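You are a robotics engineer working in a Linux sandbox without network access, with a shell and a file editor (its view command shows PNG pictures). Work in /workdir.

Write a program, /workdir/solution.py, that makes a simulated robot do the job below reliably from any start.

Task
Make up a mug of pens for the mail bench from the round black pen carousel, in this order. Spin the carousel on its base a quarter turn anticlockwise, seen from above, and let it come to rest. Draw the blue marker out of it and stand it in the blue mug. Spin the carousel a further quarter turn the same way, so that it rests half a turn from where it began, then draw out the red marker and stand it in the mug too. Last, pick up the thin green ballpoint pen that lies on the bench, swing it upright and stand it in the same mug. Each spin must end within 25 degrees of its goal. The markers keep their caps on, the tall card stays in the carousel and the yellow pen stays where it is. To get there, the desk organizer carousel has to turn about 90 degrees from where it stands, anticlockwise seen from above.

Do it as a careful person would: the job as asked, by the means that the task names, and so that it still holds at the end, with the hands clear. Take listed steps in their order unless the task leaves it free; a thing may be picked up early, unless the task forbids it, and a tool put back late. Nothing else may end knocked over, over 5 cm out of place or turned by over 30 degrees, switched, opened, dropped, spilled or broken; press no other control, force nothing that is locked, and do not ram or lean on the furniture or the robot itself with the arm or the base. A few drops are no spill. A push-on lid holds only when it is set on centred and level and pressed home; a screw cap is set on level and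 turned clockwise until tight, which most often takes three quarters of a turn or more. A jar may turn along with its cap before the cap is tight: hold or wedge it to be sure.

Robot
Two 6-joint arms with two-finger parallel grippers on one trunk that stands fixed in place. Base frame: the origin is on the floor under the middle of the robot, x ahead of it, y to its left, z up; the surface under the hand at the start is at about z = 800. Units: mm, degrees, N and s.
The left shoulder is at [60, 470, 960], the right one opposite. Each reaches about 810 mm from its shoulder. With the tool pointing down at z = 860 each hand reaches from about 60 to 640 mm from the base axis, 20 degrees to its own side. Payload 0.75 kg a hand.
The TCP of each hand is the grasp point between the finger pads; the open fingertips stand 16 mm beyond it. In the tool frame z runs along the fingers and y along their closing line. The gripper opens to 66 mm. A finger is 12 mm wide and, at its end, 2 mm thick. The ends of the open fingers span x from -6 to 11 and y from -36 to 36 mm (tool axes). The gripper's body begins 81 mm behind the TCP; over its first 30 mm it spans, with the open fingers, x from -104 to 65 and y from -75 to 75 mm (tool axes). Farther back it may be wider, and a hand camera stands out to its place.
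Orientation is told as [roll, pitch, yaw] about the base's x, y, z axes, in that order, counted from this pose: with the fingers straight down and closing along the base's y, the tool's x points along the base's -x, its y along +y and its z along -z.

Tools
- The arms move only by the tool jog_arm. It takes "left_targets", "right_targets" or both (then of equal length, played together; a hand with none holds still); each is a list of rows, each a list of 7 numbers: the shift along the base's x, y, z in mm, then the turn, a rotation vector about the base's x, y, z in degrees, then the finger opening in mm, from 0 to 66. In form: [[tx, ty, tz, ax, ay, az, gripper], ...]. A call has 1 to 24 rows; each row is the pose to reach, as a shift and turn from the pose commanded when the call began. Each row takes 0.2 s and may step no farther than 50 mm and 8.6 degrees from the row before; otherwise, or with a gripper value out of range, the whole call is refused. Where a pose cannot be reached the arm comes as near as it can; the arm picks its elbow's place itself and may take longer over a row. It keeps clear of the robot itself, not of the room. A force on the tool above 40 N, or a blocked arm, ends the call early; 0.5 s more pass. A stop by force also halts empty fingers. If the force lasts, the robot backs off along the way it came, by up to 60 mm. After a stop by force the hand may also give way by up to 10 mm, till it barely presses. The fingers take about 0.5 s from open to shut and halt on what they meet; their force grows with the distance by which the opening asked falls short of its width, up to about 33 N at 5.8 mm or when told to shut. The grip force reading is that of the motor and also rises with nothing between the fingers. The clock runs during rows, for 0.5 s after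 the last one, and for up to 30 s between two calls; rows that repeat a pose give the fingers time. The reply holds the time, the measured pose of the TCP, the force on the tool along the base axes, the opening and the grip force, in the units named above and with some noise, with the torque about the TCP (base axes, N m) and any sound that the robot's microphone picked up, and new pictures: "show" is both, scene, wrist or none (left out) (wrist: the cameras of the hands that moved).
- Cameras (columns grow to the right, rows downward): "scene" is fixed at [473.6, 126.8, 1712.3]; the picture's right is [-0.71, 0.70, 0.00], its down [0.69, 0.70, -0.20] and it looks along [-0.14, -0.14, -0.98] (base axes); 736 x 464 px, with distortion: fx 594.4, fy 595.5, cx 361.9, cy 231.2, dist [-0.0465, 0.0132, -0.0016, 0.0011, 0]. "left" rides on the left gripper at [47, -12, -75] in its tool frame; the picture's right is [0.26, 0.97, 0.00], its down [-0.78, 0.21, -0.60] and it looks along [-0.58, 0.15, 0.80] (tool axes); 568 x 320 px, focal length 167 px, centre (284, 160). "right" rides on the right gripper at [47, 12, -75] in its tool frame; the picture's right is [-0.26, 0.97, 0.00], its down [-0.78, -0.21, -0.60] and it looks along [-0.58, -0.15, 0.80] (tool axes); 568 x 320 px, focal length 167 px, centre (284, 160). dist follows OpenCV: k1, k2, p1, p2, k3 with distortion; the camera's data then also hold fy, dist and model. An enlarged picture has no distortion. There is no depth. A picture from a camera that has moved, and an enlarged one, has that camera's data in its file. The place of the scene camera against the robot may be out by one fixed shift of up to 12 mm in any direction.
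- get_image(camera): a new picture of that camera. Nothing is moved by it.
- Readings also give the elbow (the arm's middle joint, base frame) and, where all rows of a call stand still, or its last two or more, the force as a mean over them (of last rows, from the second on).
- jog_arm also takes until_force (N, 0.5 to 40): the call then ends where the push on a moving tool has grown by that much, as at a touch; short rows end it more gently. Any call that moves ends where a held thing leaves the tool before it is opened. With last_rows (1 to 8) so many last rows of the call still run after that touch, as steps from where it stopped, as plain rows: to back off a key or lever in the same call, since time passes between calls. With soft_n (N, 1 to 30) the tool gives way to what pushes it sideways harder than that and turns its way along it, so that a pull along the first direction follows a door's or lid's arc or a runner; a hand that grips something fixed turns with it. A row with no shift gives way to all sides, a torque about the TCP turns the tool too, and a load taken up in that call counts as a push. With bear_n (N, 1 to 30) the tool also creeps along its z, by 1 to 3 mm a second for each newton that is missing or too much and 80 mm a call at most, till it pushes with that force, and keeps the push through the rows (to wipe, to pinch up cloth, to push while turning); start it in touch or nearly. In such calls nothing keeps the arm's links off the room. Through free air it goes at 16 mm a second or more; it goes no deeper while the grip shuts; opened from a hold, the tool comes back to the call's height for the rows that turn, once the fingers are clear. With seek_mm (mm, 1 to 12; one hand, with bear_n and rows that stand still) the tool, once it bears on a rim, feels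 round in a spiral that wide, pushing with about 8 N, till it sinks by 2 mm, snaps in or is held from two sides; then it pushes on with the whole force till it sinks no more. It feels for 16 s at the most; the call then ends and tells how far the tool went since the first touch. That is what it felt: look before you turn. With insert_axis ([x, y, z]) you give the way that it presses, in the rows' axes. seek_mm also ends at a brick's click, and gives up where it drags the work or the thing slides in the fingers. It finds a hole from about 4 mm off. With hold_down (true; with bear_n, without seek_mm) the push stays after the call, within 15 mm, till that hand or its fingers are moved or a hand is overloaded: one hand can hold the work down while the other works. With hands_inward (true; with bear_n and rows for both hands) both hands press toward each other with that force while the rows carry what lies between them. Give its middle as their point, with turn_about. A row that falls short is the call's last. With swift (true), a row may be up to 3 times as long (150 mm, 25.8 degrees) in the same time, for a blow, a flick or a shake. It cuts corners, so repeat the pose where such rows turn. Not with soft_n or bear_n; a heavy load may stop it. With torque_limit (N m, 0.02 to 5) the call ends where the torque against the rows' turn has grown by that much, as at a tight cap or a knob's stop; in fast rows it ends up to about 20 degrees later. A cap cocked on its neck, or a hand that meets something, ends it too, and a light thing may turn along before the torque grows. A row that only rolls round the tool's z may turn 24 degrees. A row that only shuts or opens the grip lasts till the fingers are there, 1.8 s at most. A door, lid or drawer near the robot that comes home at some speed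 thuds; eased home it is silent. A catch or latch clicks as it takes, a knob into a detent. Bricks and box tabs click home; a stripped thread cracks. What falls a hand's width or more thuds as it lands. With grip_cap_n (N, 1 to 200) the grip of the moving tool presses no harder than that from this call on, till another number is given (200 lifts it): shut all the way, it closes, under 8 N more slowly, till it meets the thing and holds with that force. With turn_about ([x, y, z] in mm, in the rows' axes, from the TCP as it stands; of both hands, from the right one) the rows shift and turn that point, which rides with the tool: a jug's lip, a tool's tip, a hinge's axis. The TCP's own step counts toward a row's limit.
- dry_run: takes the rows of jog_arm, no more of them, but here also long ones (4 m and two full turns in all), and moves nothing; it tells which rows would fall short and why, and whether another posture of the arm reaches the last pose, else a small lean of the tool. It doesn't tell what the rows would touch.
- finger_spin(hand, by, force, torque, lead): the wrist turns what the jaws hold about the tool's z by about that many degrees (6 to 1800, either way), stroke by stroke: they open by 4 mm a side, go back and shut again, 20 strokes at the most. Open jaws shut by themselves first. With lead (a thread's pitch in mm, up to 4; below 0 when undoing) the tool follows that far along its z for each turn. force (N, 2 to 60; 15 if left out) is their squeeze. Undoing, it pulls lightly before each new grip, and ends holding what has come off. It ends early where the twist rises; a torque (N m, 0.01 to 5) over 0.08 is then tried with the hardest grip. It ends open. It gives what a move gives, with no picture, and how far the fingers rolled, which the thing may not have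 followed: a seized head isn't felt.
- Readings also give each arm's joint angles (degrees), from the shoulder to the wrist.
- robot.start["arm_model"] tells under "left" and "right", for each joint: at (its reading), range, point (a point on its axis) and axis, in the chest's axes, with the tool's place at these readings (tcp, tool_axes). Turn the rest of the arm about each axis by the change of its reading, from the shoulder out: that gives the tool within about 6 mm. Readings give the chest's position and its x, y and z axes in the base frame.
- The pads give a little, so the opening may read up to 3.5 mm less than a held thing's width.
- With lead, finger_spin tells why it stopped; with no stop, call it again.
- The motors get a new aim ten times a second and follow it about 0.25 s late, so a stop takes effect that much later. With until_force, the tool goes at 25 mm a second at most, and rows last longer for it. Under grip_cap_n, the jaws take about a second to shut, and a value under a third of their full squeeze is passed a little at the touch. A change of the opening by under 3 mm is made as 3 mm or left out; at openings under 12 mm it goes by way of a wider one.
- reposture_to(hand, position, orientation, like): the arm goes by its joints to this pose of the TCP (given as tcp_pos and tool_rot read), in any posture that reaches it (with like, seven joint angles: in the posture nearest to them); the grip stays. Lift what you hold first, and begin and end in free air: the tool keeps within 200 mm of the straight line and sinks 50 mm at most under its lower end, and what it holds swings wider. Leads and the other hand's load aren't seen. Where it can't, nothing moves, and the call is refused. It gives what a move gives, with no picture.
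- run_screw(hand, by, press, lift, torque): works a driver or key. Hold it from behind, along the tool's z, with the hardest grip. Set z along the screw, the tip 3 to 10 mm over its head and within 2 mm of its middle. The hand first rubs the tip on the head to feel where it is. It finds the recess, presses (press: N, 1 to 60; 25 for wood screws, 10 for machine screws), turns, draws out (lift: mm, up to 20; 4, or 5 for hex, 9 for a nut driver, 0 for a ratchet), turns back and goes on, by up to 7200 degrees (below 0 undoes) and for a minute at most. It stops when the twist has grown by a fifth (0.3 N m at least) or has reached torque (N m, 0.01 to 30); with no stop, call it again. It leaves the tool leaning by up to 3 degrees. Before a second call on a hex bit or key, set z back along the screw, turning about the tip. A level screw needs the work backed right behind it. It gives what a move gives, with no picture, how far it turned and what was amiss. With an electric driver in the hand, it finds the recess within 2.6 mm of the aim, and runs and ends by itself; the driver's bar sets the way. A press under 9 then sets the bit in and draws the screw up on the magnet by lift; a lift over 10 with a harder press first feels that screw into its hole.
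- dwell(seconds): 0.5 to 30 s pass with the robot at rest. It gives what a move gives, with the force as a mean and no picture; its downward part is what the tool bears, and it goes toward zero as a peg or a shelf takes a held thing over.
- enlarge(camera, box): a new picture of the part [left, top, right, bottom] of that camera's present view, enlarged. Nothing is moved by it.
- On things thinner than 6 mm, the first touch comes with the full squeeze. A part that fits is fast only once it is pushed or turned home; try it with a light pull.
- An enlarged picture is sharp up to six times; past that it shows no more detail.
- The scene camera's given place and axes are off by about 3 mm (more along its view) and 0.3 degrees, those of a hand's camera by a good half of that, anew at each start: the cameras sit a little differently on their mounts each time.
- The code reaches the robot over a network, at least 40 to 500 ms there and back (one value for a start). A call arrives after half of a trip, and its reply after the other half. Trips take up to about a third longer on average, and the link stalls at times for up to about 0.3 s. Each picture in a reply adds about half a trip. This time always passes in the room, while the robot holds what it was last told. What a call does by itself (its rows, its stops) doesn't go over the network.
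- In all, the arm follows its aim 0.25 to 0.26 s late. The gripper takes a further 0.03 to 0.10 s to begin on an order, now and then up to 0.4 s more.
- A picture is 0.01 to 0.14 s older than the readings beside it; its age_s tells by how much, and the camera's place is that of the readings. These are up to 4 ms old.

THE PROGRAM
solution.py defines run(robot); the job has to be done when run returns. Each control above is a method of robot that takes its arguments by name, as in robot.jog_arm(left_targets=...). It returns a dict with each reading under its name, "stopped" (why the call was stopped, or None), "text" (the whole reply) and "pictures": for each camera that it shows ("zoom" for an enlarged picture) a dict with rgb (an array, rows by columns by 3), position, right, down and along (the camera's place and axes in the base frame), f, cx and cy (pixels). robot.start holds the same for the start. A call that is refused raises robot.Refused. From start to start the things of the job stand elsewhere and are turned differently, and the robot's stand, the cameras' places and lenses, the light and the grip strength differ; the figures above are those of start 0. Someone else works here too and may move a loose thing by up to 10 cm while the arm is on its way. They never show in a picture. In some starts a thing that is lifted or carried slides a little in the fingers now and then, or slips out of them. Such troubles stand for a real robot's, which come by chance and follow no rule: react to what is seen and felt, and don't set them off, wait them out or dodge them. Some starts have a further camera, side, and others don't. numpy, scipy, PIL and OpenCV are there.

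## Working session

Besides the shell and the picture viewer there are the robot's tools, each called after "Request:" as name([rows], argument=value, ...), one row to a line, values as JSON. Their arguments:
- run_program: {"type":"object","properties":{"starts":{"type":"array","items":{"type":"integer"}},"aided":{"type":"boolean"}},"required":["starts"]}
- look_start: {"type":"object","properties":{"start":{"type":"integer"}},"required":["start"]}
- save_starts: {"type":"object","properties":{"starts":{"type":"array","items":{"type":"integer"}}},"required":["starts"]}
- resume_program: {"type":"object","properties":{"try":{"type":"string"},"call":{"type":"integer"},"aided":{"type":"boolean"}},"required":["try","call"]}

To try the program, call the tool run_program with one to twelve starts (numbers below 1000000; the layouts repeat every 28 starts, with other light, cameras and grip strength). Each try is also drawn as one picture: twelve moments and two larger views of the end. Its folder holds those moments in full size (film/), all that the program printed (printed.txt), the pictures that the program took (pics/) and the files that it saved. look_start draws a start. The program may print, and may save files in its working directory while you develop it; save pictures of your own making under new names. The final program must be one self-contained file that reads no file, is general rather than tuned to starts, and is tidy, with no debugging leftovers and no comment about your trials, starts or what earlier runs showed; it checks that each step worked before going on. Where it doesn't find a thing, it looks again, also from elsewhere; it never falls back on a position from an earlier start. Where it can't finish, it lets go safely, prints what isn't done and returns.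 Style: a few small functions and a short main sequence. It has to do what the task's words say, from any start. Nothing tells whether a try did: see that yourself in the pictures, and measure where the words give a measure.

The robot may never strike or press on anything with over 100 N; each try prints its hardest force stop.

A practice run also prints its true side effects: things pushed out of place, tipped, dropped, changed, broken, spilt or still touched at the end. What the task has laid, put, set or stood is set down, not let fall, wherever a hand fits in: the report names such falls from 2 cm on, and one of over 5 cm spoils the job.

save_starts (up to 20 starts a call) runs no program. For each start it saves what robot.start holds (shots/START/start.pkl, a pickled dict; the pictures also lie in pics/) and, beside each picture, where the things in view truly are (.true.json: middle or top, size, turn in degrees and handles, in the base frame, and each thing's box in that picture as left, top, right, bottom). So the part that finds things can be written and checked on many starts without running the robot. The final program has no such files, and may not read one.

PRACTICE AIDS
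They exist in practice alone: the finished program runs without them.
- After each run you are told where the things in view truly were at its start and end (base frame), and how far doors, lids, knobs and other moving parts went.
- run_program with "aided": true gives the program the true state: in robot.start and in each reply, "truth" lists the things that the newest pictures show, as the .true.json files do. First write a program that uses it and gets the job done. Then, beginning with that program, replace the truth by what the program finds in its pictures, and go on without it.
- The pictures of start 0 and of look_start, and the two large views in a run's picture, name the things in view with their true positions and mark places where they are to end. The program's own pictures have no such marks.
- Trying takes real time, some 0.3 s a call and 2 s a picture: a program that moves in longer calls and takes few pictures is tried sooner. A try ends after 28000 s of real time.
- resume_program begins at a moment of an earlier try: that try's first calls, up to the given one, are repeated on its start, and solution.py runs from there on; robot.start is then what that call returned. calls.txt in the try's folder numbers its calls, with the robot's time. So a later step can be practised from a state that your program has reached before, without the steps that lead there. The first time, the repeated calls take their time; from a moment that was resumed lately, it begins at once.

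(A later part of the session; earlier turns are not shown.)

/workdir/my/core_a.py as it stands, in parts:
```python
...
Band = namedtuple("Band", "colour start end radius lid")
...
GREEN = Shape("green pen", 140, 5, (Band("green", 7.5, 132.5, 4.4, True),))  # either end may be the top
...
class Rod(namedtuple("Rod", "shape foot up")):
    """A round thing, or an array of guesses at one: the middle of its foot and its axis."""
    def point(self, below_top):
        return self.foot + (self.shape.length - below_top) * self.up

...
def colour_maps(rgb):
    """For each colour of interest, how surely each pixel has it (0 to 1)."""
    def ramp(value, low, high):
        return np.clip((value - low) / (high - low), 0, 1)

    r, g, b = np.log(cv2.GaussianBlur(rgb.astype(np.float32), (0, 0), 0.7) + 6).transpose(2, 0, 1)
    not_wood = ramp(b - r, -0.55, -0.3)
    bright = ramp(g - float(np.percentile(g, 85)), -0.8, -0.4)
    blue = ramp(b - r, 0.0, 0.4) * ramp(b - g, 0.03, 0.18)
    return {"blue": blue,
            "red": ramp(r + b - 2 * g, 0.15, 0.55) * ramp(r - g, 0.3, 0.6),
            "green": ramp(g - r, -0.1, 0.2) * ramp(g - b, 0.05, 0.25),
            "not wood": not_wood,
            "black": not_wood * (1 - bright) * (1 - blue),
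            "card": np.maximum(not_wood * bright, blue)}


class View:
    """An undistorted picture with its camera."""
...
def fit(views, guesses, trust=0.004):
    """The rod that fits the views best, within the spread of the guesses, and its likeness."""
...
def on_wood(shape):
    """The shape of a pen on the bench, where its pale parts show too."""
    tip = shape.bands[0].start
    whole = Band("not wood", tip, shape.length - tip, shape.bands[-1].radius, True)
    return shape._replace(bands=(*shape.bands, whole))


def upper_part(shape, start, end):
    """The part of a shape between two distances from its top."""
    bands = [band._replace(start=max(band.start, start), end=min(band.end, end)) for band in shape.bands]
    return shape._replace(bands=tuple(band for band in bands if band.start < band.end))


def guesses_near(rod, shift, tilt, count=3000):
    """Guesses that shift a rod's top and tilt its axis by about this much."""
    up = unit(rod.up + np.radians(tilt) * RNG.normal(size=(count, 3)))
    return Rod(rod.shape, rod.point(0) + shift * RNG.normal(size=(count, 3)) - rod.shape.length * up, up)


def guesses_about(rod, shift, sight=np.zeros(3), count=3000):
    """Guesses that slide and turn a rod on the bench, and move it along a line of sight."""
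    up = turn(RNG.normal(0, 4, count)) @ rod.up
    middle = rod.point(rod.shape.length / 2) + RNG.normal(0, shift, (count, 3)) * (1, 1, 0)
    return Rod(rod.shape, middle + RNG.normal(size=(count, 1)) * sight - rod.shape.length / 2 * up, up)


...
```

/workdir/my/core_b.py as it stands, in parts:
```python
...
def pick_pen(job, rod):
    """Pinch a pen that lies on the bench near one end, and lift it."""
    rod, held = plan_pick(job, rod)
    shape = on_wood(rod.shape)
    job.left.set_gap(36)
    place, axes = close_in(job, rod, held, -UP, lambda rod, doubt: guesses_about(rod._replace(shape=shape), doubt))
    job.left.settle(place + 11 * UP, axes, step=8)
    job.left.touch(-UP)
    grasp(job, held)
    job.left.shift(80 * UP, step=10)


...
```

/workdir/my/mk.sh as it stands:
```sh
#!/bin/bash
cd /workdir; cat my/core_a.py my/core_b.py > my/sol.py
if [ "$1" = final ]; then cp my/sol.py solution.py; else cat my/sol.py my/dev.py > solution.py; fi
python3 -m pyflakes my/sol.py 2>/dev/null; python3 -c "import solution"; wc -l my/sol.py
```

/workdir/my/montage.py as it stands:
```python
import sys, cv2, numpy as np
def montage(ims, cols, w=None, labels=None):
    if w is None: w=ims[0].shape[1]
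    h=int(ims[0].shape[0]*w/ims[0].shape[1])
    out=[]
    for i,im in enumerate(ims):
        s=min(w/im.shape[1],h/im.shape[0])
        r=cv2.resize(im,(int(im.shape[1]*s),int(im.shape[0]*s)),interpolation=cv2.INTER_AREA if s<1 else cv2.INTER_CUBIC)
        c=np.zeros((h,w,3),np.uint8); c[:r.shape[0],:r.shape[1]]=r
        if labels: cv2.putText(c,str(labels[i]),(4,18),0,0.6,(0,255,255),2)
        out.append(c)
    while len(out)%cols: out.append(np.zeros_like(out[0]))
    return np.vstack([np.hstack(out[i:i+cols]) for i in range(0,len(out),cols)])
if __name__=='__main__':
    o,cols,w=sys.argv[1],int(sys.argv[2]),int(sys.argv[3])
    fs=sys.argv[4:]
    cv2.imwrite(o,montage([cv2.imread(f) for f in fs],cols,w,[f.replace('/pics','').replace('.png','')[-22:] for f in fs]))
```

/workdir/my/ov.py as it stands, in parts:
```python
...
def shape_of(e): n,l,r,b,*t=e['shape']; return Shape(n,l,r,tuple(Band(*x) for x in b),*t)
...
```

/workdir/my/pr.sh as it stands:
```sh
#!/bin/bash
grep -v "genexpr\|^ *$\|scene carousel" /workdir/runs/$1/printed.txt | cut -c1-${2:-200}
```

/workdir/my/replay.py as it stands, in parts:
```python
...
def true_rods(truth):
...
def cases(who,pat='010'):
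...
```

```bash
cd /workdir && my/pr.sh 012_start3 190 | grep -v "view_of_mug" | sed -n 1,150p
```

```text
  [6] angle 0 true [0.0]
  [6] t=6.7 >push_round
  [9] angle 0 true [0.0]
  [17] angle 64 true [63.8]
  [25] angle 89 true [88.3]
  [25] t=44.3 >survey_mug
  [26] find          scene mug         s=0.81 foot [394.2 249.1 800. ] up% [  0.   0. 100.] | foot err [-7.8 -2.9  0. ] top err [-7.8 -2.9  0. ]
  [27] find          scene mug         s=0.67 foot [393.8 249.9 800. ] up% [  0.   0. 100.] | foot err [-8.2 -2.1  0. ] top err [-8.2 -2.1  0. ]
  [36] angle 89 true [88.3]
  [37] find_in_cup   scene blue marker s=0.76 foot [432.   28.2 826. ] up% [  1.3   1.2 100. ] 
  [37] t=60.3 >draw_marker
       [(array([163.1,   0. ,  76.1]), array([-90.6,  -0. , -42.3])), -70]
       route [ 260.9  481.4 1133.8] -> [ 397.5  192.9 1054. ] [ 37.  -80.  -47.2] -> [ 414.9   88.7 1035.6]
  [41] aim           left  blue marker s=0.89 foot [442.   44.9 826.2] up% [ 1.9 -4.1 99.9] | foot err [-0.  11.9  0.2] top err [3.7 3.7 0. ]
  [43] aim           left  blue marker s=0.88 foot [439.2  46.4 827.1] up% [ 2.8 -6.  99.8] | foot err [-2.8 13.4  1.1] top err [2.9 1.3 0.7]
  [44] t=76.9 >grasp
       gap 16.6 tcp [443.6, 34.5, 1008.1] J [39.9, 17.8, 0.0, 96.4, 73.5, 27.2, -87.1]
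  [45] t=79.0 <grasp 
        marker [443.  32. 826.] [ -1.1   0.  100. ] 
        marker [621.  -3. 826.] [  0.   0. 100.] 
        mug [402. 252. 800.] [  0.   0. 100.] 
        pen [315.  90. 805.] [ 78.   0. 800.]
  [48] t=85.5 >stand_in_mug
       [(array([382.8, 248.9, 812. ]), array([29.5,  0.4, 95.6])), 0]
       route [ 442.6   34.1 1197.7] -> [ 451.7  220.1 1193.4] [ 64.6 -50.6 -57.1] -> [ 441.4  250.1 1185. ]
  [54] sight_held_rod right blue marker s=0.63 foot [ 389.5  259.3 1018.7] up% [21.2 -2.  97.7] | foot err [-10.2  -6.7   4.7] top err [-9.3 -1.5  4.6]
  [60] sight_held_rod right blue marker s=0.67 foot [396.7 259.9 919.9] up% [27.3 -1.6 96.2] | foot err [-2.9  2.8  2.1] top err [-6.   4.3  3.1]
  [66] sight_held_rod right blue marker s=0.65 foot [389.4 247.7 925.4] up% [29.2  0.3 95.6] | foot err [-2.   2.7  3. ] top err [-6.1  3.3  4.3]
  [71] jog left f=7 [] [-0.1 -0.2 -6.9]
  [71] t=131.8 >let_go 
        marker [385.8 246.  818.3] [30.9  0.  95.1] 
        marker [621.  -3. 826.] [  0.   0. 100.] 
        mug [402. 252. 800.] [  0.   0. 100.] 
        pen [315.  90. 805.] [ 78.   0. 800.]
  [73] t=136.5 <let_go 
        marker [376.7 255.  810.6] [51.4  2.3 85.7] 
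        marker [621.  -3. 826.] [  0.   0. 100.] 
        mug [402. 252. 800.] [  0.   0. 100.] 
        pen [315.  90. 805.] [ 78.   0. 800.]
       route [ 397.4  240.3 1084.6] -> [ 334.2  346.4 1104. ] [ 65.4   2.  -75.6] -> [ 260.  480. 1130.]
  [77] t=146.5 >survey_mug
  [78] find          scene mug         s=0.76 foot [394.3 248.6 800. ] up% [  0.   0. 100.] | foot err [-7.7 -3.4  0. ] top err [-7.7 -3.4  0. ]
  [79] find          scene mug         s=0.62 foot [393.6 249.7 800. ] up% [  0.   0. 100.] | foot err [-8.4 -2.3  0. ] top err [-8.4 -2.3  0. ]
  [84] survey_mug    right blue marker s=0.45 foot [365.3 253.2 807. ] up% [51.8  2.6 85.5] | foot err [-11.5  -1.8  -3.6] top err [-10.8  -1.3  -4. ]
  [88] angle 89 true [88.3]
  [88] t=160.6 >push_round
  [91] angle 89 true [88.3]
  [99] angle 163 true [160.1]
  [108] angle 176 true [179.0]
  [108] t=197.6 >survey_mug
  [109] find          scene mug         s=0.76 foot [394.3 248.7 800. ] up% [  0.   0. 100.] | foot err [-7.7 -3.3  0. ] top err [-7.7 -3.3  0. ]
  [110] find          scene mug         s=0.62 foot [393.3 248.5 800. ] up% [  0.   0. 100.] | foot err [-8.7 -3.5  0. ] top err [-8.7 -3.5  0. ]
  [115] survey_mug    right blue marker s=0.45 foot [376.  259.5 807. ] up% [47.3 -1.1 88.1] | foot err [-0.7  4.5 -3.6] top err [-8.9 -2.2  1.1]
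  [119] angle 175 true [179.0]
  [120] find_in_cup   scene red marker  s=0.87 foot [488.   58.9 826. ] up% [  2.8  -0.3 100. ] | foot err [ 111.2 -196.1   15.4] top err [  13.9 -201.2   43.9]
  [120] t=214.2 >draw_marker
       [(array([173.1,   0. ,  80.7]), array([-90.6,  -0. , -42.3])), -70]
       route [ 259.3  482.2 1128.6] -> [ 324.4  416.4 1109.3] [ 54.2 -47.7 -69.2] -> [ 480.3  118.6 1046.6]
  [125] aim           left  red marker  s=0.84 foot [506.4  66.6 827.5] up% [ -1.5   0.2 100. ] | foot err [4.4 5.6 1.5] top err [1.5 6.1 1.5]
  [128] aim           left  red marker  s=0.82 foot [504.9  69.7 826.4] up% [-0.5 -3.1 99.9] | foot err [2.9 8.7 0.4] top err [1.9 2.4 0.3]
  [129] t=234.4 >grasp
       gap 16.6 tcp [502.6, 64.3, 1017.7] J [32.0, 22.4, 0.0, 88.5, 72.7, 35.0, -89.3]
  [130] t=236.6 <grasp 
        marker [502.  60. 826.] [ -1.1   0.  100. ] 
        marker [376.7 255.  810.6] [51.4  2.3 85.7] 
        mug [402. 252. 800.] [  0.   0. 100.] 
        pen [315.  90. 805.] [ 78.   0. 800.]
  [131] t=240.5 >stand_in_mug
       [(array([387.3, 234.1, 812. ]), array([21.8,  2.9, 97.6])), 9]
       route [ 505.6   62.  1220.8] -> [ 465.9  320.3 1211.4] [ 80.6 -14.  -57.4] -> [ 431.9  246.8 1199.3]
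  [137] sight_held_rod right red marker  s=0.68 foot [ 393.1  256.7 1023.5] up% [15.3 -1.  98.8] | foot err [-1.7  2.7  6.2] top err [-5.5  0.6  6.8]
  [143] sight_held_rod right red marker  s=0.73 foot [394.7 241.9 920.8] up% [20.7  3.5 97.8] | foot err [-1.2  0.9  3.4] top err [-5.5  3.4  4.3]
  [148] jog left f=7 [] [ 0.4 -0.2 -6.4]
  [148] t=277.2 >let_go 
        marker [392.8 231.  818.1] [21.8  2.3 97.6] 
        marker [376.7 255.  810.6] [51.4  2.3 85.7] 
        mug [402. 252. 800.] [  0.   0. 100.] 
        pen [315.  90. 805.] [ 78.   0. 800.]
  [150] t=282.6 <let_go 
        marker [380.2 239.  811.6] [47.5  2.3 88. ] 
        marker [375. 255. 811.] [52.3  3.4 85.2] 
        mug [402. 252. 800.] [  0.   0. 100.] 
        pen [315.  90. 805.] [ 78.   0. 800.]
       route [ 385.   224.3 1086.6] -> [ 378.9  234.  1089.8] [ 71.3  11.8 -69.1] -> [ 260.  480. 1130.]
  [154] t=292.9 >survey_mug
  [155] find          scene mug         s=0.67 foot [394.3 248.4 800. ] up% [  0.   0. 100.] | foot err [-7.7 -3.6  0. ] top err [-7.7 -3.6  0. ]
  [156] find          scene mug         s=0.56 foot [393.8 248.  800. ] up% [  0.   0. 100.] | foot err [-8.2 -4.   0. ] top err [-8.2 -4.   0. ]
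  [161] survey_mug    right blue marker s=0.25 foot [373.9 261.9 807. ] up% [49.1 -1.9 87.1] | foot err [-1.1  6.9 -4. ] top err [-7.5 -3.8 -0.2]
  [161] survey_mug    right red marker  s=0.62 foot [372.1 233.3 807. ] up% [46.5  4.5 88.4] | foot err [-8.1 -5.7 -4.6] top err [-9.9 -1.3 -3.8]
  [162] t=308.0 >survey_mug
  [163] find          scene mug         s=0.67 foot [394.3 248.4 800. ] up% [  0.   0. 100.] | foot err [-7.7 -3.6  0. ] top err [-7.7 -3.6  0. ]
  [164] find          scene mug         s=0.56 foot [393.8 248.  800. ] up% [  0.   0. 100.] | foot err [-8.2 -4.   0. ] top err [-8.2 -4.   0. ]
  [169] survey_mug    right blue marker s=0.27 foot [373.6 263.6 807. ] up% [49.2 -2.7 87. ] | foot err [-1.5  8.6 -4. ] top err [-7.5 -3.7 -0.4]
  [169] survey_mug    right red marker  s=0.62 foot [376.8 236.9 807. ] up% [44.6  2.3 89.5] | foot err [-3.4 -2.1 -4.6] top err [-9.2 -2.2 -1.6]
  [171] find          scene green pen   s=0.32 foot [518.8 412.4 805. ] up% [  -1.2 -100.     0. ] | mid err [202.9 252.4   0. ] foot err [189.2 253.9   0. ] true yaw,tilt,z [ 78.   0. 800.]
  [172] find          scene green pen   s=0.33 foot [517.2 412.3 805. ] up% [   0.2 -100.     0. ] | mid err [202.3 252.3   0. ] foot err [187.6 253.8   0. ] true yaw,tilt,z [ 78.   0. 800.]
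  [173] find          side  green pen   s=0.24 foot [530.8 390.7 805. ] up% [ 97.7 -21.4   0. ] | mid err [284.1 285.8   0. ] foot err [201.2 232.3   0. ] true yaw,tilt,z [ 78.   0. 800.] az
  [174] find          side  green pen   s=0.15 foot [527.2 388.5 805. ] up% [ 98.1 -19.2   0. ] | mid err [280.9 285.1   0. ] foot err [226.8 366.9   0. ] true yaw,tilt,z [ 78.   0. 800.] az
  [176] find          right green pen   s=0.65 foot [330.6 145.  805. ] up% [-30.4 -95.3   0. ] | mid err [ -5.7 -11.7   0. ] foot err [  1.  -13.5   0. ] true yaw,tilt,z [ 78.   0. 800.] az
  [177] find          right green pen   s=0.85 foot [335.7 150.9 788.6] up% [-29.9 -95.4   0. ] | mid err [ -0.2  -5.9 -16.4] foot err [  6.2  -7.6 -16.4] true yaw,tilt,z [ 78.   0. 800.] az
  [177] t=329.9 >pick_pen
       [(array([335.7, 150.9, 805. ]), array([-29.9, -95.4,   0. ])), (array([107.7,   0. ,  43.4]), array([-96.1,  -0. , -27.6]))]
       route [ 260.8  484.9 1136.5] -> [291.4 195.6 969.9] [ 11.7  -9.5 -98.9] -> [295.4  22.3 884.3]
  [182] aim           left  green pen   s=0.67 foot [320.1 125.4 805. ] up% [-21.6 -97.6   0. ] | mid err [-10.  -32.9   0. ] foot err [ -9.5 -33.1   0. ] true yaw,tilt,z [ 78.   0. 800.] az
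  [184] aim           left  green pen   s=0.56 foot [315.8 103.9 805. ] up% [-21.9 -97.6   0. ] | mid err [-14.5 -54.4   0. ] foot err [-13.8 -54.5   0. ] true yaw,tilt,z [ 78.   0. 800.] az
  [186] aim           left  green pen   s=0.44 foot [312.4  80.  805. ] up% [-22.  -97.5   0. ] | mid err [-18.  -78.2   0. ] foot err [-17.1 -78.4   0. ] true yaw,tilt,z [ 78.   0. 800.] az
  [187] jog left f=14 ['left hand out of reach, approached as far as the arm can: row 1 (row 1: the arm is stretched; short by 10.0 mm and 0.0 degrees)'] 
  [188] jog left f=12 ['left hand out of reach, approached as far as the arm can: row 1 (row 1: the arm is stretched; short by 11.0 mm and 0.0 degrees)'] 
  [189] jog left f=8 ['left hand out of reach, approached as far as the arm can: row 1 (row 1: the arm is stretched; short by 11.0 mm and 0.0 degrees)'] 
  [190] jog left f=5 ['left hand out of reach, approached as far as the arm can: row 1 (row 1: the arm is stretched; short by 10.0 mm and 0.0 degrees)'] 
Setback while trying to stand the green pen in the mug: the left hand cannot get to [283. -51. 884.]
  [191] jog left f=5 ['left hand out of reach, approached as far as the arm can: row 1 (row 1: joint 2 at its end (1 is at the shoulder); short by 10.0 mm and 0.0 degrees)'] 
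       route [283.9 -29.5 884.3] -> [235.6 476.1 999.8] [ -2.3  17.  -98.5] -> [ 260.  480. 1130.]
  [193] t=364.0 >survey_mug
  [194] find          scene mug         s=0.67 foot [394.3 248.4 800. ] up% [  0.   0. 100.] | foot err [-7.7 -3.6  0. ] top err [-7.7 -3.6  0. ]
  [195] find          scene mug         s=0.56 foot [393.8 248.  800. ] up% [  0.   0. 100.] | foot err [-8.2 -4.   0. ] top err [-8.2 -4.   0. ]
  [200] survey_mug    right blue marker s=0.25 foot [374.  262.8 807. ] up% [48.9 -2.4 87.2] | foot err [-1.   7.8 -4. ] top err [-7.6 -3.8 -0.1]
  [200] survey_mug    right red marker  s=0.64 foot [370.7 232.6 807. ] up% [47.3  4.6 88. ] | foot err [-9.5 -6.3 -4.6] top err [-9.9 -1.8 -4.6]
  [202] find          scene green pen   s=0.32 foot [518.7 412.4 805. ] up% [  -1.2 -100.     0. ] | mid err [202.9 252.4   0. ] foot err [189.2 253.9   0. ] true yaw,tilt,z [ 78.   0. 800.]
  [203] find          scene green pen   s=0.33 foot [517.2 412.3 805. ] up% [   0.2 -100.     0. ] | mid err [202.3 252.3   0. ] foot err [187.6 253.8   0. ] true yaw,tilt,z [ 78.   0. 800.]
  [204] find          side  green pen   s=0.29 foot [528.7 403.8 805. ] up% [  -3. -100.    0.] | mid err [211.6 243.9   0. ] foot err [199.1 245.4   0. ] true yaw,tilt,z [ 78.   0. 800.] az
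  [205] find          side  green pen   s=0.29 foot [526.6 402.4 805. ] up% [  -0.3 -100.     0. ] | mid err [211.4 242.4   0. ] foot err [197. 244.   0.] true yaw,tilt,z [ 78.   0. 800.] az
  [207] find          right green pen   s=0.66 foot [329.8 144.7 805. ] up% [-29.5 -95.5   0. ] | mid err [ -5.9 -12.2   0. ] foot err [  0.2 -13.8   0. ] true yaw,tilt,z [ 78.   0. 800.] az
  [208] find          right green pen   s=0.85 foot [335.9 151.6 787.9] up% [-29.9 -95.4   0. ] | mid err [ -0.   -5.2 -17.1] foot err [  6.3  -6.9 -17.1] true yaw,tilt,z [ 78.   0. 800.] az
  [208] t=385.7 >pick_pen
       [(array([335.9, 151.6, 805. ]), array([-29.9, -95.4,   0. ])), (array([107.7,   0. ,  43.4]), array([-96.1,  -0. , -27.6]))]
       route [ 260.6  480.9 1126. ] -> [ 264.3  377.4 1064.9] [ 25.9  -3.9 -96.5] -> [295.6  23.  884.3]
  [212] aim           left  green pen   s=0.71 foot [322. 135. 805.] up% [-21.7 -97.6   0. ] | mid err [ -8.2 -23.3   0. ] foot err [ -7.6 -23.4   0. ] true yaw,tilt,z [ 78.   0. 800.] az -1
  [215] aim           left  green pen   s=0.48 foot [320.1 126.8 805. ] up% [-21.6 -97.6   0. ] | mid err [-10.1 -31.5   0. ] foot err [ -9.5 -31.7   0. ] true yaw,tilt,z [ 78.   0. 800.] az
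  [217] jog left f=12 [] [  1.2  -3.2 -14. ]
  [217] t=406.9 >grasp
       gap 8.3 tcp [295.1, 11.1, 815.2] J [66.4, 51.7, 0.0, 56.1, -9.2, 85.0, -34.5]
  [218] t=409.1 <grasp 
        marker [380.2 239.  811.6] [47.5  2.3 88. ] 
        marker [375. 255. 811.] [52.3  3.4 85.2] 
        mug [402. 252. 800.] [  0.   0. 100.] 
        pen [315.  90. 805.] [ 78.   0. 800.]
  [219] t=411.8 >stand_in_mug
       [(array([371.2, 249.3, 812. ]), array([  2.1,   0.1, 100. ])), 2]
       route [293.   15.3 865.2] -> [ 333.3  100.8 1000.9] [ 89.6 -11.6 -42.8] -> [ 372.9  248.3 1128.7]
  [225] sight_held_rod right green pen   s=0.82 foot [385.8 242.6 993.7] up% [ -1.9  -1.6 100. ] | mid err [-7.6 -3.5 11.7] foot err [-7.3 -2.9 11.7] true yaw,tilt,z [ 26.  91. 982.] az -139
  [231] sight_held_rod right green pen   s=0.81 foot [385.7 248.9 921.7] up% [ 2.9  1.9 99.9] | mid err [-5.2 -0.8  8.6] foot err [-7.3 -2.1  8.7] true yaw,tilt,z [-126.   90.  913.] az 33
  [235] jog left f=7 [] [ -0.3   0.4 -13.6]
  [235] t=449.6 >let_go 
        marker [390.6 258.  810.1] [39.1  3.4 92. ] 
        marker [383.7 235.  810.4] [44.6  5.7 89.3] 
        mug [402. 252. 800.] [  0.   0. 100.] 
        pen [379. 248. 877.] [ 28.  91. 807.]
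  [237] t=454.3 <let_go 
        marker [390.6 258.  810.1] [39.1  3.4 92. ] 
```

View /workdir/runs/012_start3/film.png

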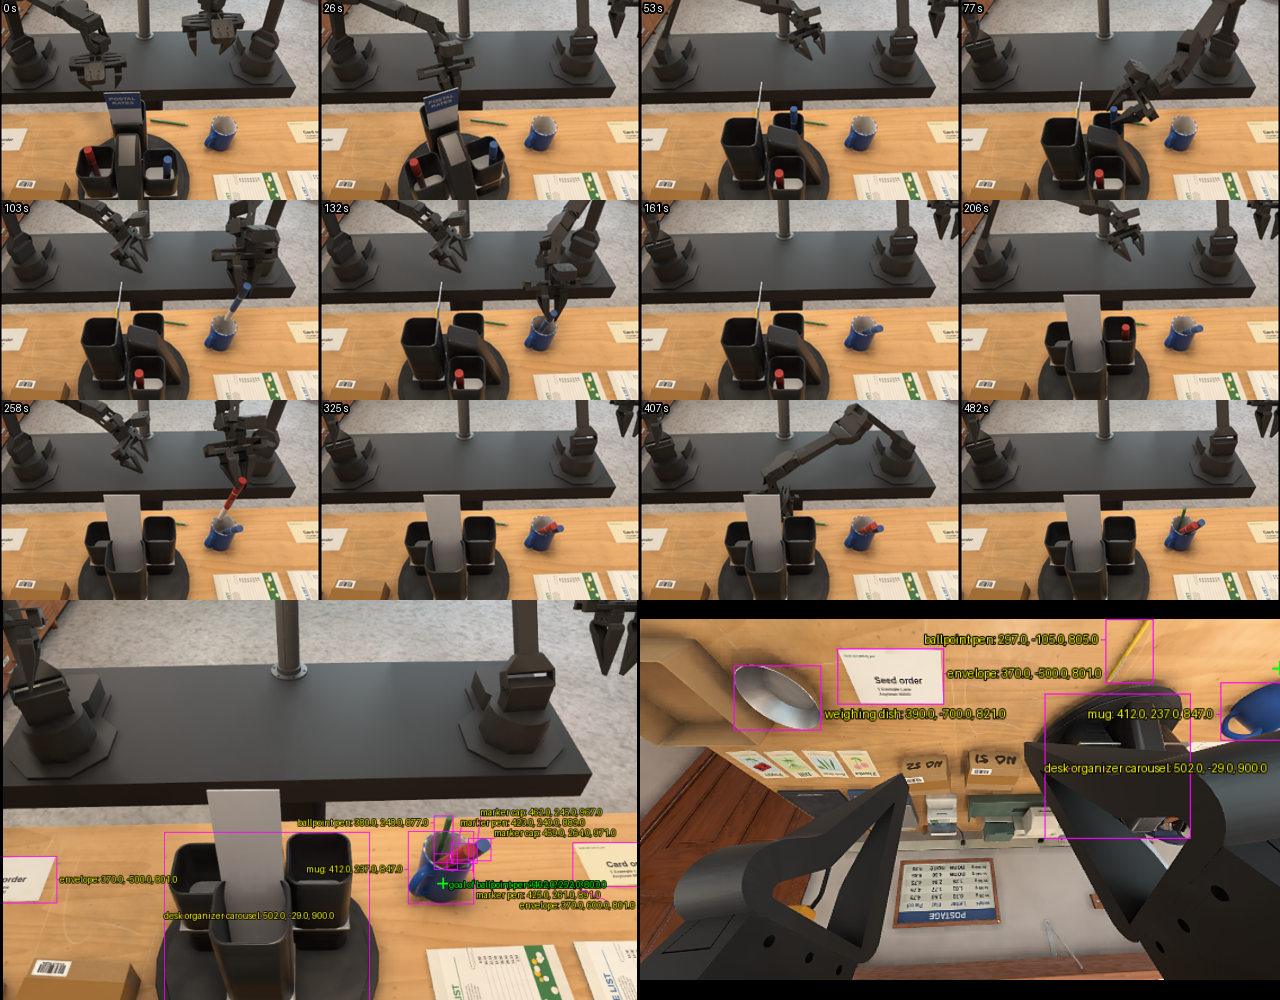

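```bash
cd /workdir && python3 my/ov.py 012_start3 3 182 184 186 212 215 177; my/pr.sh 012_start8 190 | grep -v "view_of_mug" | grep -A22 ">pick_pen"
```

```text
  [166] t=250.5 >pick_pen
       [(array([292.4, -40.8, 805. ]), array([  2.4, 100. ,  -0. ])), (array([101.5,   0. ,  60.6]), array([-90.6,  -0. , -42.3]))]
       route [ 253.5  484.1 1129.1] -> [ 279.   323.8 1015.4] [ 28.6   1.4 -95.8] -> [295.9 106.3 880.4]
  [170] aim           left  green pen   s=0.67 foot [300.2 -19.9 805. ] up% [ -0.7 100.    0. ] | mid err [ 3.8 28.1  0. ] foot err [ 6.7 28.   0. ] true yaw,tilt,z [-92.   0. 800.] az 90
  [173] aim           left  green pen   s=0.57 foot [300.9 -11.8 805. ] up% [ -0.9 100.    0. ] | mid err [ 4.2 36.2  0. ] foot err [ 7.3 36.2  0. ] true yaw,tilt,z [-92.   0. 800.] az 91
  [177] aim           left  green pen   s=0.48 foot [303.2  -7.6 805. ] up% [ -1.4 100.    0. ] | mid err [ 6.3 40.4  0. ] foot err [ 9.7 40.3  0. ] true yaw,tilt,z [-92.   0. 800.] az 91
  [179] jog left f=12 [] [ 0.7 -1.8 -8. ]
  [179] t=270.3 >grasp
  [180] t=272.1 >let_go 
        marker [404.3 241.9 810.6] [45.1  5.8 89.1] 
        marker [395.6 259.  811.4] [52.7  5.7 84.8] 
        mug [423. 259. 800.] [  0.   0. 100.] 
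        pen [296.  22. 805.] [-92.   0. 800.]
  [182] t=276.0 <let_go 
        marker [404.3 241.9 810.6] [45.1  5.8 89.1] 
        marker [395.6 259.  811.4] [52.7  5.7 84.8] 
        mug [423. 259. 800.] [  0.   0. 100.] 
        pen [296.  22. 805.] [-92.   0. 800.]
Setback while trying to stand the green pen in the mug: the fingers missed the green pen
       route [301.6 133.5 968.8] -> [ 281.2  286.9 1047.4] [ -9.9 -20.2 -97.4] -> [ 260.  480. 1130.]
  [185] t=283.6 >survey_mug
  [186] find          scene mug         s=0.67 foot [420.2 262.3 800. ] up% [  0.   0. 100.] | foot err [-2.8  3.3  0. ] top err [-2.8  3.3  0. ]
  [187] find          scene mug         s=0.51 foot [419.7 262.9 800. ] up% [  0.   0. 100.] | foot err [-3.3  3.9  0. ] top err [-3.3  3.9  0. ]
--
  [195] t=295.6 >pick_pen
       [(array([292.4, -41.1, 805. ]), array([  2., 100.,  -0.])), (array([101.5,   0. ,  60.6]), array([-90.6,  -0. , -42.3]))]
       route [ 259.3  484.  1137.2] -> [290.6 143.3 900.3] [ -9.  -24.  -96.7] -> [295.4 106.1 880.4]
  [199] aim           left  green pen   s=0.72 foot [299.7 -31.4 805. ] up% [ -0.8 100.    0. ] | mid err [ 3.1 16.6  0. ] foot err [ 6.2 16.5  0. ] true yaw,tilt,z [-92.   0. 800.] az 90
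  [201] aim           left  green pen   s=0.58 foot [302.8 -33.  805. ] up% [ -1.5 100.    0. ] | mid err [ 5.7 15.   0. ] foot err [ 9.2 15.   0. ] true yaw,tilt,z [-92.   0. 800.] az 91
  [204] jog left f=9 [] [ 1.8 -2.5 -7.6]
  [204] t=311.6 >grasp
       gap 8.4 tcp [300.5, 80.3, 819.7] J [51.8, 23.4, 0.0, 111.6, 33.5, 28.1, 115.6]
  [205] t=313.5 <grasp 
        marker [404.3 241.9 810.6] [45.1  5.8 89.1] 
        marker [395.6 259.  811.4] [52.7  5.7 84.8] 
        mug [423. 259. 800.] [  0.   0. 100.] 
        pen [295.  21. 805.] [-91.   0. 800.]
  [206] t=315.9 >stand_in_mug
       [(array([396.1, 258.8, 812. ]), array([20.2, -1.5, 97.9])), -4]
       route [299.6  84.  879.7] -> [ 381.6  147.  1017.5] [ 23.7  20.5 -94.9] -> [ 419.9  260.  1130.6]
  [212] sight_held_rod right green pen   s=0.83 foot [ 400.5  257.1 1017.5] up% [19.7 -5.8 97.9] | mid err [-5.7  1.1  7. ] foot err [-5.4  1.6  7. ] true yaw,tilt,z [ 166.   78. 1010.] az -
  [218] sight_held_rod right green pen   s=0.78 foot [410.5 260.9 923. ] up% [22.  -1.  97.5] | mid err [-1.1  5.2  9.3] foot err [-0.8  5.3  9.2] true yaw,tilt,z [178.  77. 912.] az -2
  [223] jog left f=9 [] [ 0.8 -0.8 -9.7]
  [223] t=348.5 >let_go 
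        marker [407.8 242.  810.6] [40.   6.9 91.4] 
        marker [393.8 262.  811.6] [51.4  4.6 85.7] 
        mug [420. 258. 800.] [  0.   0. 100.] 
```

View /tmp/ov.png

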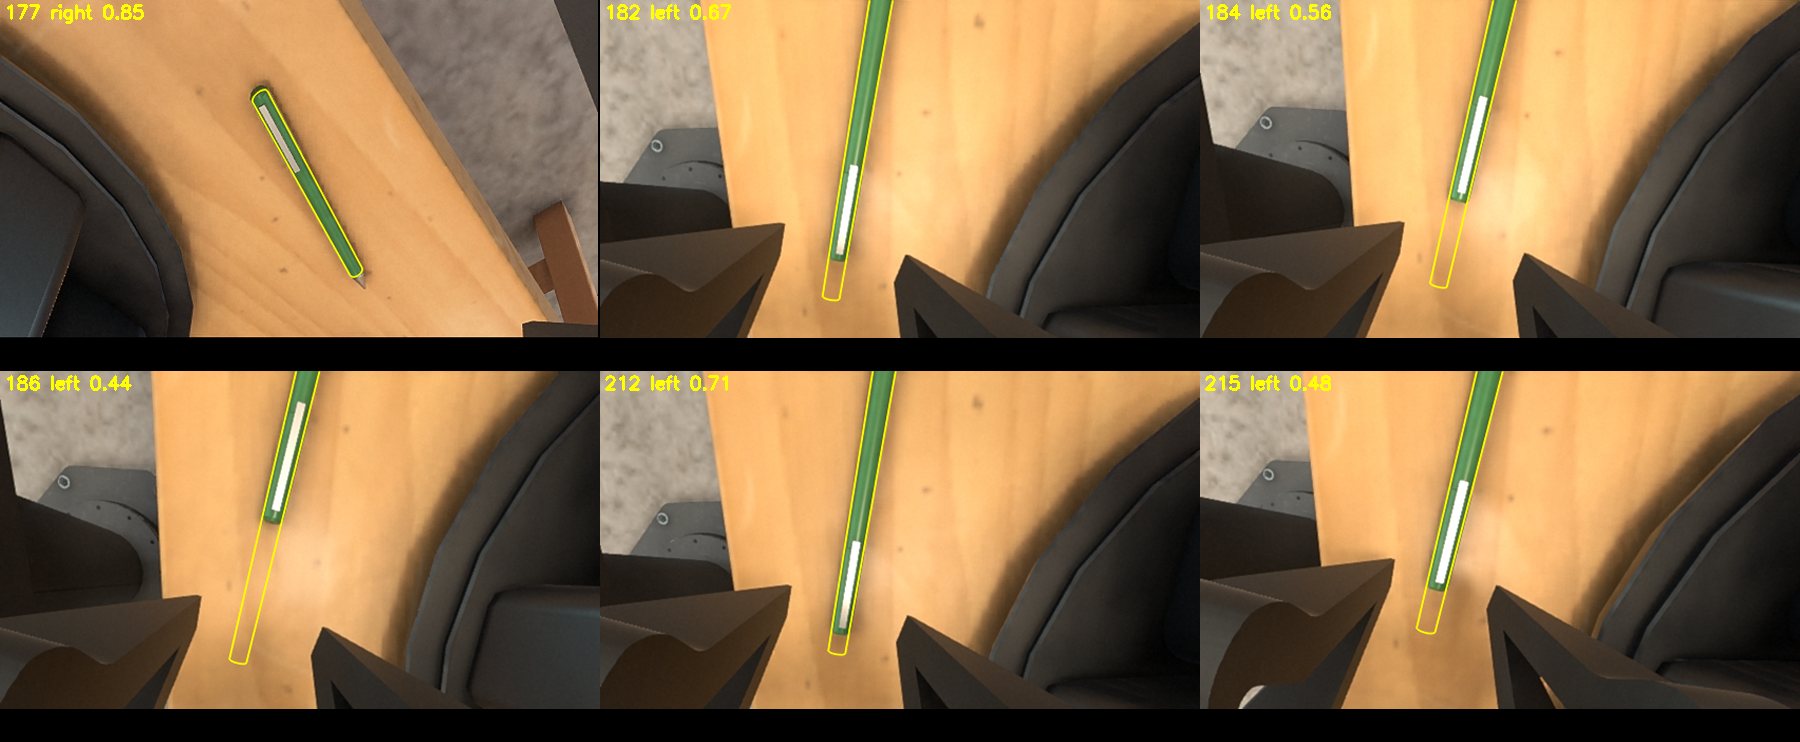

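```bash
cd /workdir && cat my/replay.py; cat my/t_aim.py; ls runs
```

```text
import sys,pickle,glob; sys.path.insert(0,'/workdir/my')
import sol
from sol import *
from ov import load, shape_of
np.set_printoptions(precision=1,suppress=True,linewidth=200)
def true_rods(truth):
    out=[]
    pens=[t for t in truth if t['name']=='marker pen']; caps=[t for t in truth if t['name']=='marker cap']
    for c in caps:
        for p in pens:
            v=np.array(c['centre'])-p['centre']
            if abs(np.linalg.norm(v)-87)<2 and abs(wrap(c['yaw']-p['yaw']))<6: u=unit(v); out.append(('marker',np.array(p['centre'])-88*u,u))
    for t in truth:
        if t['name']=='mug' and 'handles' in t: out.append(('mug',(np.array(t['centre'])-17.5*level(t['yaw']))*(1,1,0)+BENCH*UP,UP))
        if t['name']=='ballpoint pen':
            u=level(t['yaw'])*np.cos(np.radians(t['tilt']))+np.sin(np.radians(t['tilt']))*UP
            out.append(('pen',np.array(t['centre']),u))
    return out
def cases(who,pat='010'):
    for f in sorted(glob.glob(f'/workdir/runs/{pat}*/log.pkl')):
        run=f.split('/')[-2]; L=load(run); P={e['call']:e for e in L if e['kind']=='pic'}; mug=None; bel=None; scene=None
        for e in L:
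            if e['kind']=='pic':
                m=[t for t in true_rods(e['truth']) if t[0]=='mug']
                if m: mug=m[0][1]
            if e['kind']=='fit':
                if e['who']=='find' and e['shape'][0]=='mug': bel=e['foot']*(1,1,0)+BENCH*UP
                if e['who']==who: yield run,e,[P[c] for c in e['pics']],mug,bel
def register(view,mug,shape):
    seen,score=sol.fit([view],guesses_near(Rod(shape,mug,UP),20,3))
    mug=Rod(shape,mug,UP)
    rays=[unit(rod.point(0)-view.eye) for rod in (mug,seen)]
    ratio=np.linalg.norm(seen.point(0)-view.eye)/np.linalg.norm(mug.point(0)-view.eye)
    axes=Rotation.align_vectors([rays[0],UP],[rays[1],seen.up],[100,1])[0].as_matrix()
    view.corrected(axes,mug.point(0)-axes@seen.point(0)); return ratio,score,(axes@seen.up)@unit(rays[0]*(1,1,0))
from replay import *
import inspect
exec(inspect.getsource(sol.likeness).replace("np.where(shown, 1, 0.2)","1"),sol.__dict__)
if sys.argv[1]=='aim':
  for run,e,pics,mug,bel in cases('aim'):
    shape=shape_of(e)
    if 'marker' not in shape.name or e['up'][2]<0.9: continue
    v=View(pics[0]['pic']); mean=Rod(shape,*e['mean']); old=Rod(shape,e['foot'],e['up']); o=[]
    doubt=15 if np.linalg.norm(v.eye-mean.point(0))>135 else 5
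    for end in (130,50 if 'blue' in shape.name else 30):
        r,s=sol.fit([v],guesses_near(mean._replace(shape=upper_part(shape,0,end)),doubt,2))
        f,sf=sol.fit([v],guesses_near(mean._replace(shape=upper_part(RED if 'blue' in shape.name else BLUE,0,end)),doubt,2))
        o.append(f"{s:.2f}/{sf:.2f} {r.point(15)-old.point(15)}")
    print(run,e['call'],shape.name,doubt,f"{e['score']:.2f}",' | '.join(o),flush=True)
else:
  import lib; from tri import pivot
  for f in sorted(glob.glob('/workdir/runs/010*/log.pkl')):
    run=f.split('/')[-2]; L=load(run); fits={e['call'] for e in L if e['kind']=='fit'}; base=None; o=[]
    for e in L:
        if e['kind']=='fit' and e['shape'][0]=='carousel': base=e['foot']
        if e['kind']=='pic' and e['cam']=='scene' and e['call'] not in fits:
            b,s=sol.fit([View(e['pic'])],guesses_standing(BASE,base[:2]-100,base[:2]+100,1500)); o.append(f"{np.linalg.norm(b.foot-base):.0f}/{s:.2f}")
    print(run,o,flush=True)
  for s in range(0,40,2):
    d=lib.load(s); P0=pivot(s); from test_b import undist
    v=View(undist(d['pictures']['scene'])); o=[]
    for shape,cup in ((BLUE,CUPS[BLUE]),(RED,CUPS[RED]),(BLUE,CUPS[RED]),(RED,CUPS[BLUE])):
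        r,sc=sol.fit([v],guesses_leaning(upper_part(shape,0,50),P0*(1,1,0)+(cup.x,cup.y,PLATE),cup.rim,30,3000))
        o.append(f"{sc:.2f} {r.point(15)-(P0*(1,1,0)+SEATS[shape]+185*UP)}" if cup==CUPS[shape] else f"{sc:.2f}")
    print(s,' | '.join(o),flush=True)
003_start23
004_start0
004_start2
005_start0
006_start0
007_start0
008_start0
008_start2
009_start0
009_start2
010_start1
010_start10
010_start11
010_start12
010_start13
010_start3
010_start4
010_start5
010_start6
010_start7
010_start8
010_start9
011_start3
011_start8
011_start9
012_start3
012_start8
```

```bash
cd /workdir && python3 - <<'EOF'
a=open('my/core_a.py').read(); b=open('my/core_b.py').read()
a=a.replace('''            "not wood": not_wood,
''','''            "wood": 1 - not_wood,
            "not wood": not_wood,
''')
a=a.replace('''def guesses_near(rod, shift, tilt''','''def top_end(shape):
    """The top end of a pen on the bench, and the bare wood beyond it."""
    return shape._replace(bands=(*upper_part(on_wood(shape), 0, 60).bands, Band("wood", -45, 0, shape.radius, True)))


def guesses_near(rod, shift, tilt''')
b=b.replace("    shape = on_wood(rod.shape)\n","    shape = top_end(rod.shape)\n")
open('my/core_a.py','w').write(a); open('my/core_b.py','w').write(b)
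EOF
my/mk.sh
cat > my/t_pen.py <<'EOF'
from replay import *
for pat in ('010','012'):
  for run,e,pics,mug,bel in cases('aim',pat):
    shape=shape_of(e)
    if 'pen' not in shape.name: continue
    v=View(pics[0]['pic']); mean=Rod(top_end(GREEN),*e['mean'])
    c=[t for t in true_rods(pics[0]['truth']) if t[0]=='pen']
    t=min(c,key=lambda t:np.linalg.norm(t[1]-mean.point(70))); u=t[2]*np.sign(t[2]@mean.up); top=t[1]+70*u
    o=[]
    for doubt,off in ((18,0),(5,0),(18,-60),(18,-100),(18,60)):
        m=mean._replace(foot=(top-140*u+off*u) if doubt==5 or off else mean.foot)
        r,s=sol.fit([v],guesses_about(m,doubt)); d=r.point(0)-top
        o.append(f"{s:.2f} {d@u:5.1f} {np.cross(u,d)[2]:5.1f} {np.degrees(np.cross(u,r.up)[2]):4.0f}")
    print(run,e['call'],f"{np.linalg.norm(v.eye-top):.0f}",' | '.join(o),flush=True)
EOF
cd my; OMP_NUM_THREADS=1 python3 t_pen.py
```

```text
885 my/sol.py
010_start1 161 164 0.60   8.0  -0.3   -0 | 0.60   8.0  -0.3   -0 | 0.60   8.0  -0.3   -0 | 0.45 -53.9   0.8    1 | 0.60   8.0  -0.3   -0
010_start1 164 124 0.61   8.3  -0.5   -0 | 0.61   8.3  -0.5   -0 | 0.59   1.0  -0.5   -0 | 0.45 -41.9  -1.3   -1 | 0.61   8.3  -0.5   -0
010_start10 192 165 0.51 -18.0  -7.8   -1 | 0.49 -10.4  -8.1   -2 | 0.49 -34.1  -7.4   -1 | 0.48 -39.9  -7.2   -1 | 0.49 -10.4  -8.1   -2
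010_start10 194 125 0.51 -20.5  -6.7   -1 | 0.50 -11.1  -7.1   -2 | 0.51 -20.8  -6.6   -1 | 0.51 -20.8  -6.7   -2 | 0.50 -11.3  -7.0   -2
010_start12 170 167 0.54  -5.6   3.7   -4 | 0.54  -5.5   3.8   -4 | 0.54 -11.6   4.2   -4 | 0.53 -14.7   4.4   -4 | 0.54  -5.5   3.7   -4
010_start12 173 126 0.53  -4.8   2.2   -4 | 0.53  -4.8   2.2   -4 | 0.52 -14.6   2.8   -4 | 0.46 -47.7   5.1   -4 | 0.53  -4.8   2.2   -4
010_start13 155 165 0.57   7.1   4.2    2 | 0.57   7.1   4.2    2 | 0.57   7.1   4.2    2 | 0.57   7.1   4.2    2 | 0.57   7.1   4.2    2
010_start13 158 122 0.57   4.6   4.1    2 | 0.57   4.6   4.1    2 | 0.57   4.6   4.1    2 | 0.53  -2.3   3.9    2 | 0.57   4.7   4.1    2
010_start3 181 168 0.61  13.6  -4.0   -1 | 0.61  13.6  -4.0   -1 | 0.61  13.6  -4.0   -1 | 0.61  13.6  -4.0   -1 | 0.61  13.7  -4.0   -1
010_start3 184 126 0.59  12.7  -3.8   -0 | 0.57   5.1  -3.8   -0 | 0.57   5.2  -3.8   -0 | 0.10 -91.0   5.7   -0 | 0.59  12.8  -3.9   -0
010_start5 150 163 0.58   9.4 -13.0    1 | 0.56   2.5 -13.3    1 | 0.58   9.4 -13.0    1 | 0.40 -33.1 -13.0    3 | 0.58   9.4 -13.1    1
010_start5 153 128 0.54   6.4 -10.2    2 | 0.53   6.3 -10.4    2 | 0.46  -8.8 -10.9    2 | 0.44 -15.0 -11.2    2 | 0.54   6.4 -10.3    2
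010_start6 165 165 0.60  16.6  -0.7   -1 | 0.58   9.3  -0.5   -1 | 0.59   9.4  -0.4   -1 | 0.45 -43.6  -0.1   -3 | 0.60  16.7  -0.7   -1
010_start6 167 124 0.59  15.7  -2.9   -2 | 0.58   8.4  -2.6   -2 | 0.59  15.7  -2.9   -2 | 0.34 -40.1  -0.2   -0 | 0.59  15.7  -2.9   -2
010_start7 194 165 0.60  12.8  -9.4    6 | 0.60  12.7  -9.5    6 | 0.60  12.8  -9.4    6 | 0.60  12.8  -9.4    6 | 0.60  12.8  -9.5    6
010_start7 196 125 0.58   9.3  -8.2    7 | 0.06   0.3  17.5    8 | 0.58   9.2  -8.3    6 | 0.11 -94.4 -11.3    7 | 0.58   9.2  -8.3    6
010_start7 243 227 0.12   2.0  -0.0   -0 | 0.00 -140.0  -0.0   -0 | 0.00 -200.0  -0.0   -0 | 0.00 -240.0  -0.0   -0 | 0.04 -80.0  -0.0   -0
010_start8 153 165 0.61   5.0  -1.1    2 | 0.61   4.9  -1.1    2 | 0.61   4.9  -1.1    2 | 0.19 -56.9  -5.5   -2 | 0.61   5.0  -1.1    2
010_start8 158 119 0.61   8.5  -2.4    3 | 0.61   8.5  -2.4    3 | 0.60   8.4  -2.4    3 | 0.47 -22.2  -4.0    2 | 0.61   8.5  -2.4    3
010_start9 198 166 0.55  17.3 -11.5    1 | 0.54   9.7 -11.6    1 | 0.54   9.8 -11.6    1 | 0.40 -25.4 -13.3   -1 | 0.55  17.4 -11.5    1
010_start9 203 127 0.51  14.1 -10.7    2 | 0.51   6.6 -11.0    2 | 0.51   6.7 -10.8    2 | 0.39 -23.9 -13.1    0 | 0.51  14.1 -10.7    2
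012_start3 182 166 0.61  13.7  -3.4   -1 | 0.59   6.1  -3.3   -0 | 0.61  13.7  -3.4   -1 | 0.43 -32.9  -4.2   -2 | 0.61  13.7  -3.4   -1
012_start3 184 166 0.61  13.7  -3.1   -1 | 0.59   6.3  -3.1   -1 | 0.61  13.7  -3.1   -1 | 0.10 -70.6   6.6   -1 | 0.61  13.7  -3.2   -1
012_start3 186 167 0.60  13.9  -1.4   -1 | 0.60  13.7  -1.4   -1 | 0.60  13.9  -1.4   -1 | 0.10 -47.0   8.3   -0 | 0.60  13.9  -1.4   -1
012_start3 212 160 0.61  13.9  -3.9   -1 | 0.58   6.4  -3.7   -0 | 0.61  13.8  -3.9   -1 | 0.58   6.4  -3.7   -0 | 0.61  13.9  -3.9   -1
012_start3 215 126 0.61  12.5  -3.7   -0 | 0.61  12.4  -3.7   -0 | 0.61  12.5  -3.7   -0 | 0.09 -73.4   5.9   -0 | 0.61  12.5  -3.7   -0
012_start8 170 160 0.61   5.6  -0.8    2 | 0.61   5.6  -0.8    2 | 0.61   5.6  -0.8    2 | 0.61   5.6  -0.8    2 | 0.61   5.7  -0.8    2
012_start8 173 168 0.60   3.7  -1.3    2 | 0.60   3.7  -1.3    2 | 0.60   3.7  -1.3    2 | 0.12 -83.9   4.0    3 | 0.60   3.7  -1.3    2
012_start8 177 127 0.61   6.4  -3.2    3 | 0.61   6.4  -3.2    3 | 0.61   6.4  -3.2    3 | 0.11 -69.4   2.3    3 | 0.61   6.4  -3.2    3
012_start8 199 167 0.60   5.5  -0.1    2 | 0.60   5.5  -0.1    2 | 0.58  -1.4  -0.3    2 | 0.58  -1.5  -0.4    2 | 0.60   5.6  -0.0    2
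012_start8 201 125 0.60   7.8  -2.1    3 | 0.60   7.8  -2.1    3 | 0.59   0.9  -2.3    3 | 0.11 -85.4   2.5    3 | 0.60   7.8  -2.1    3
```

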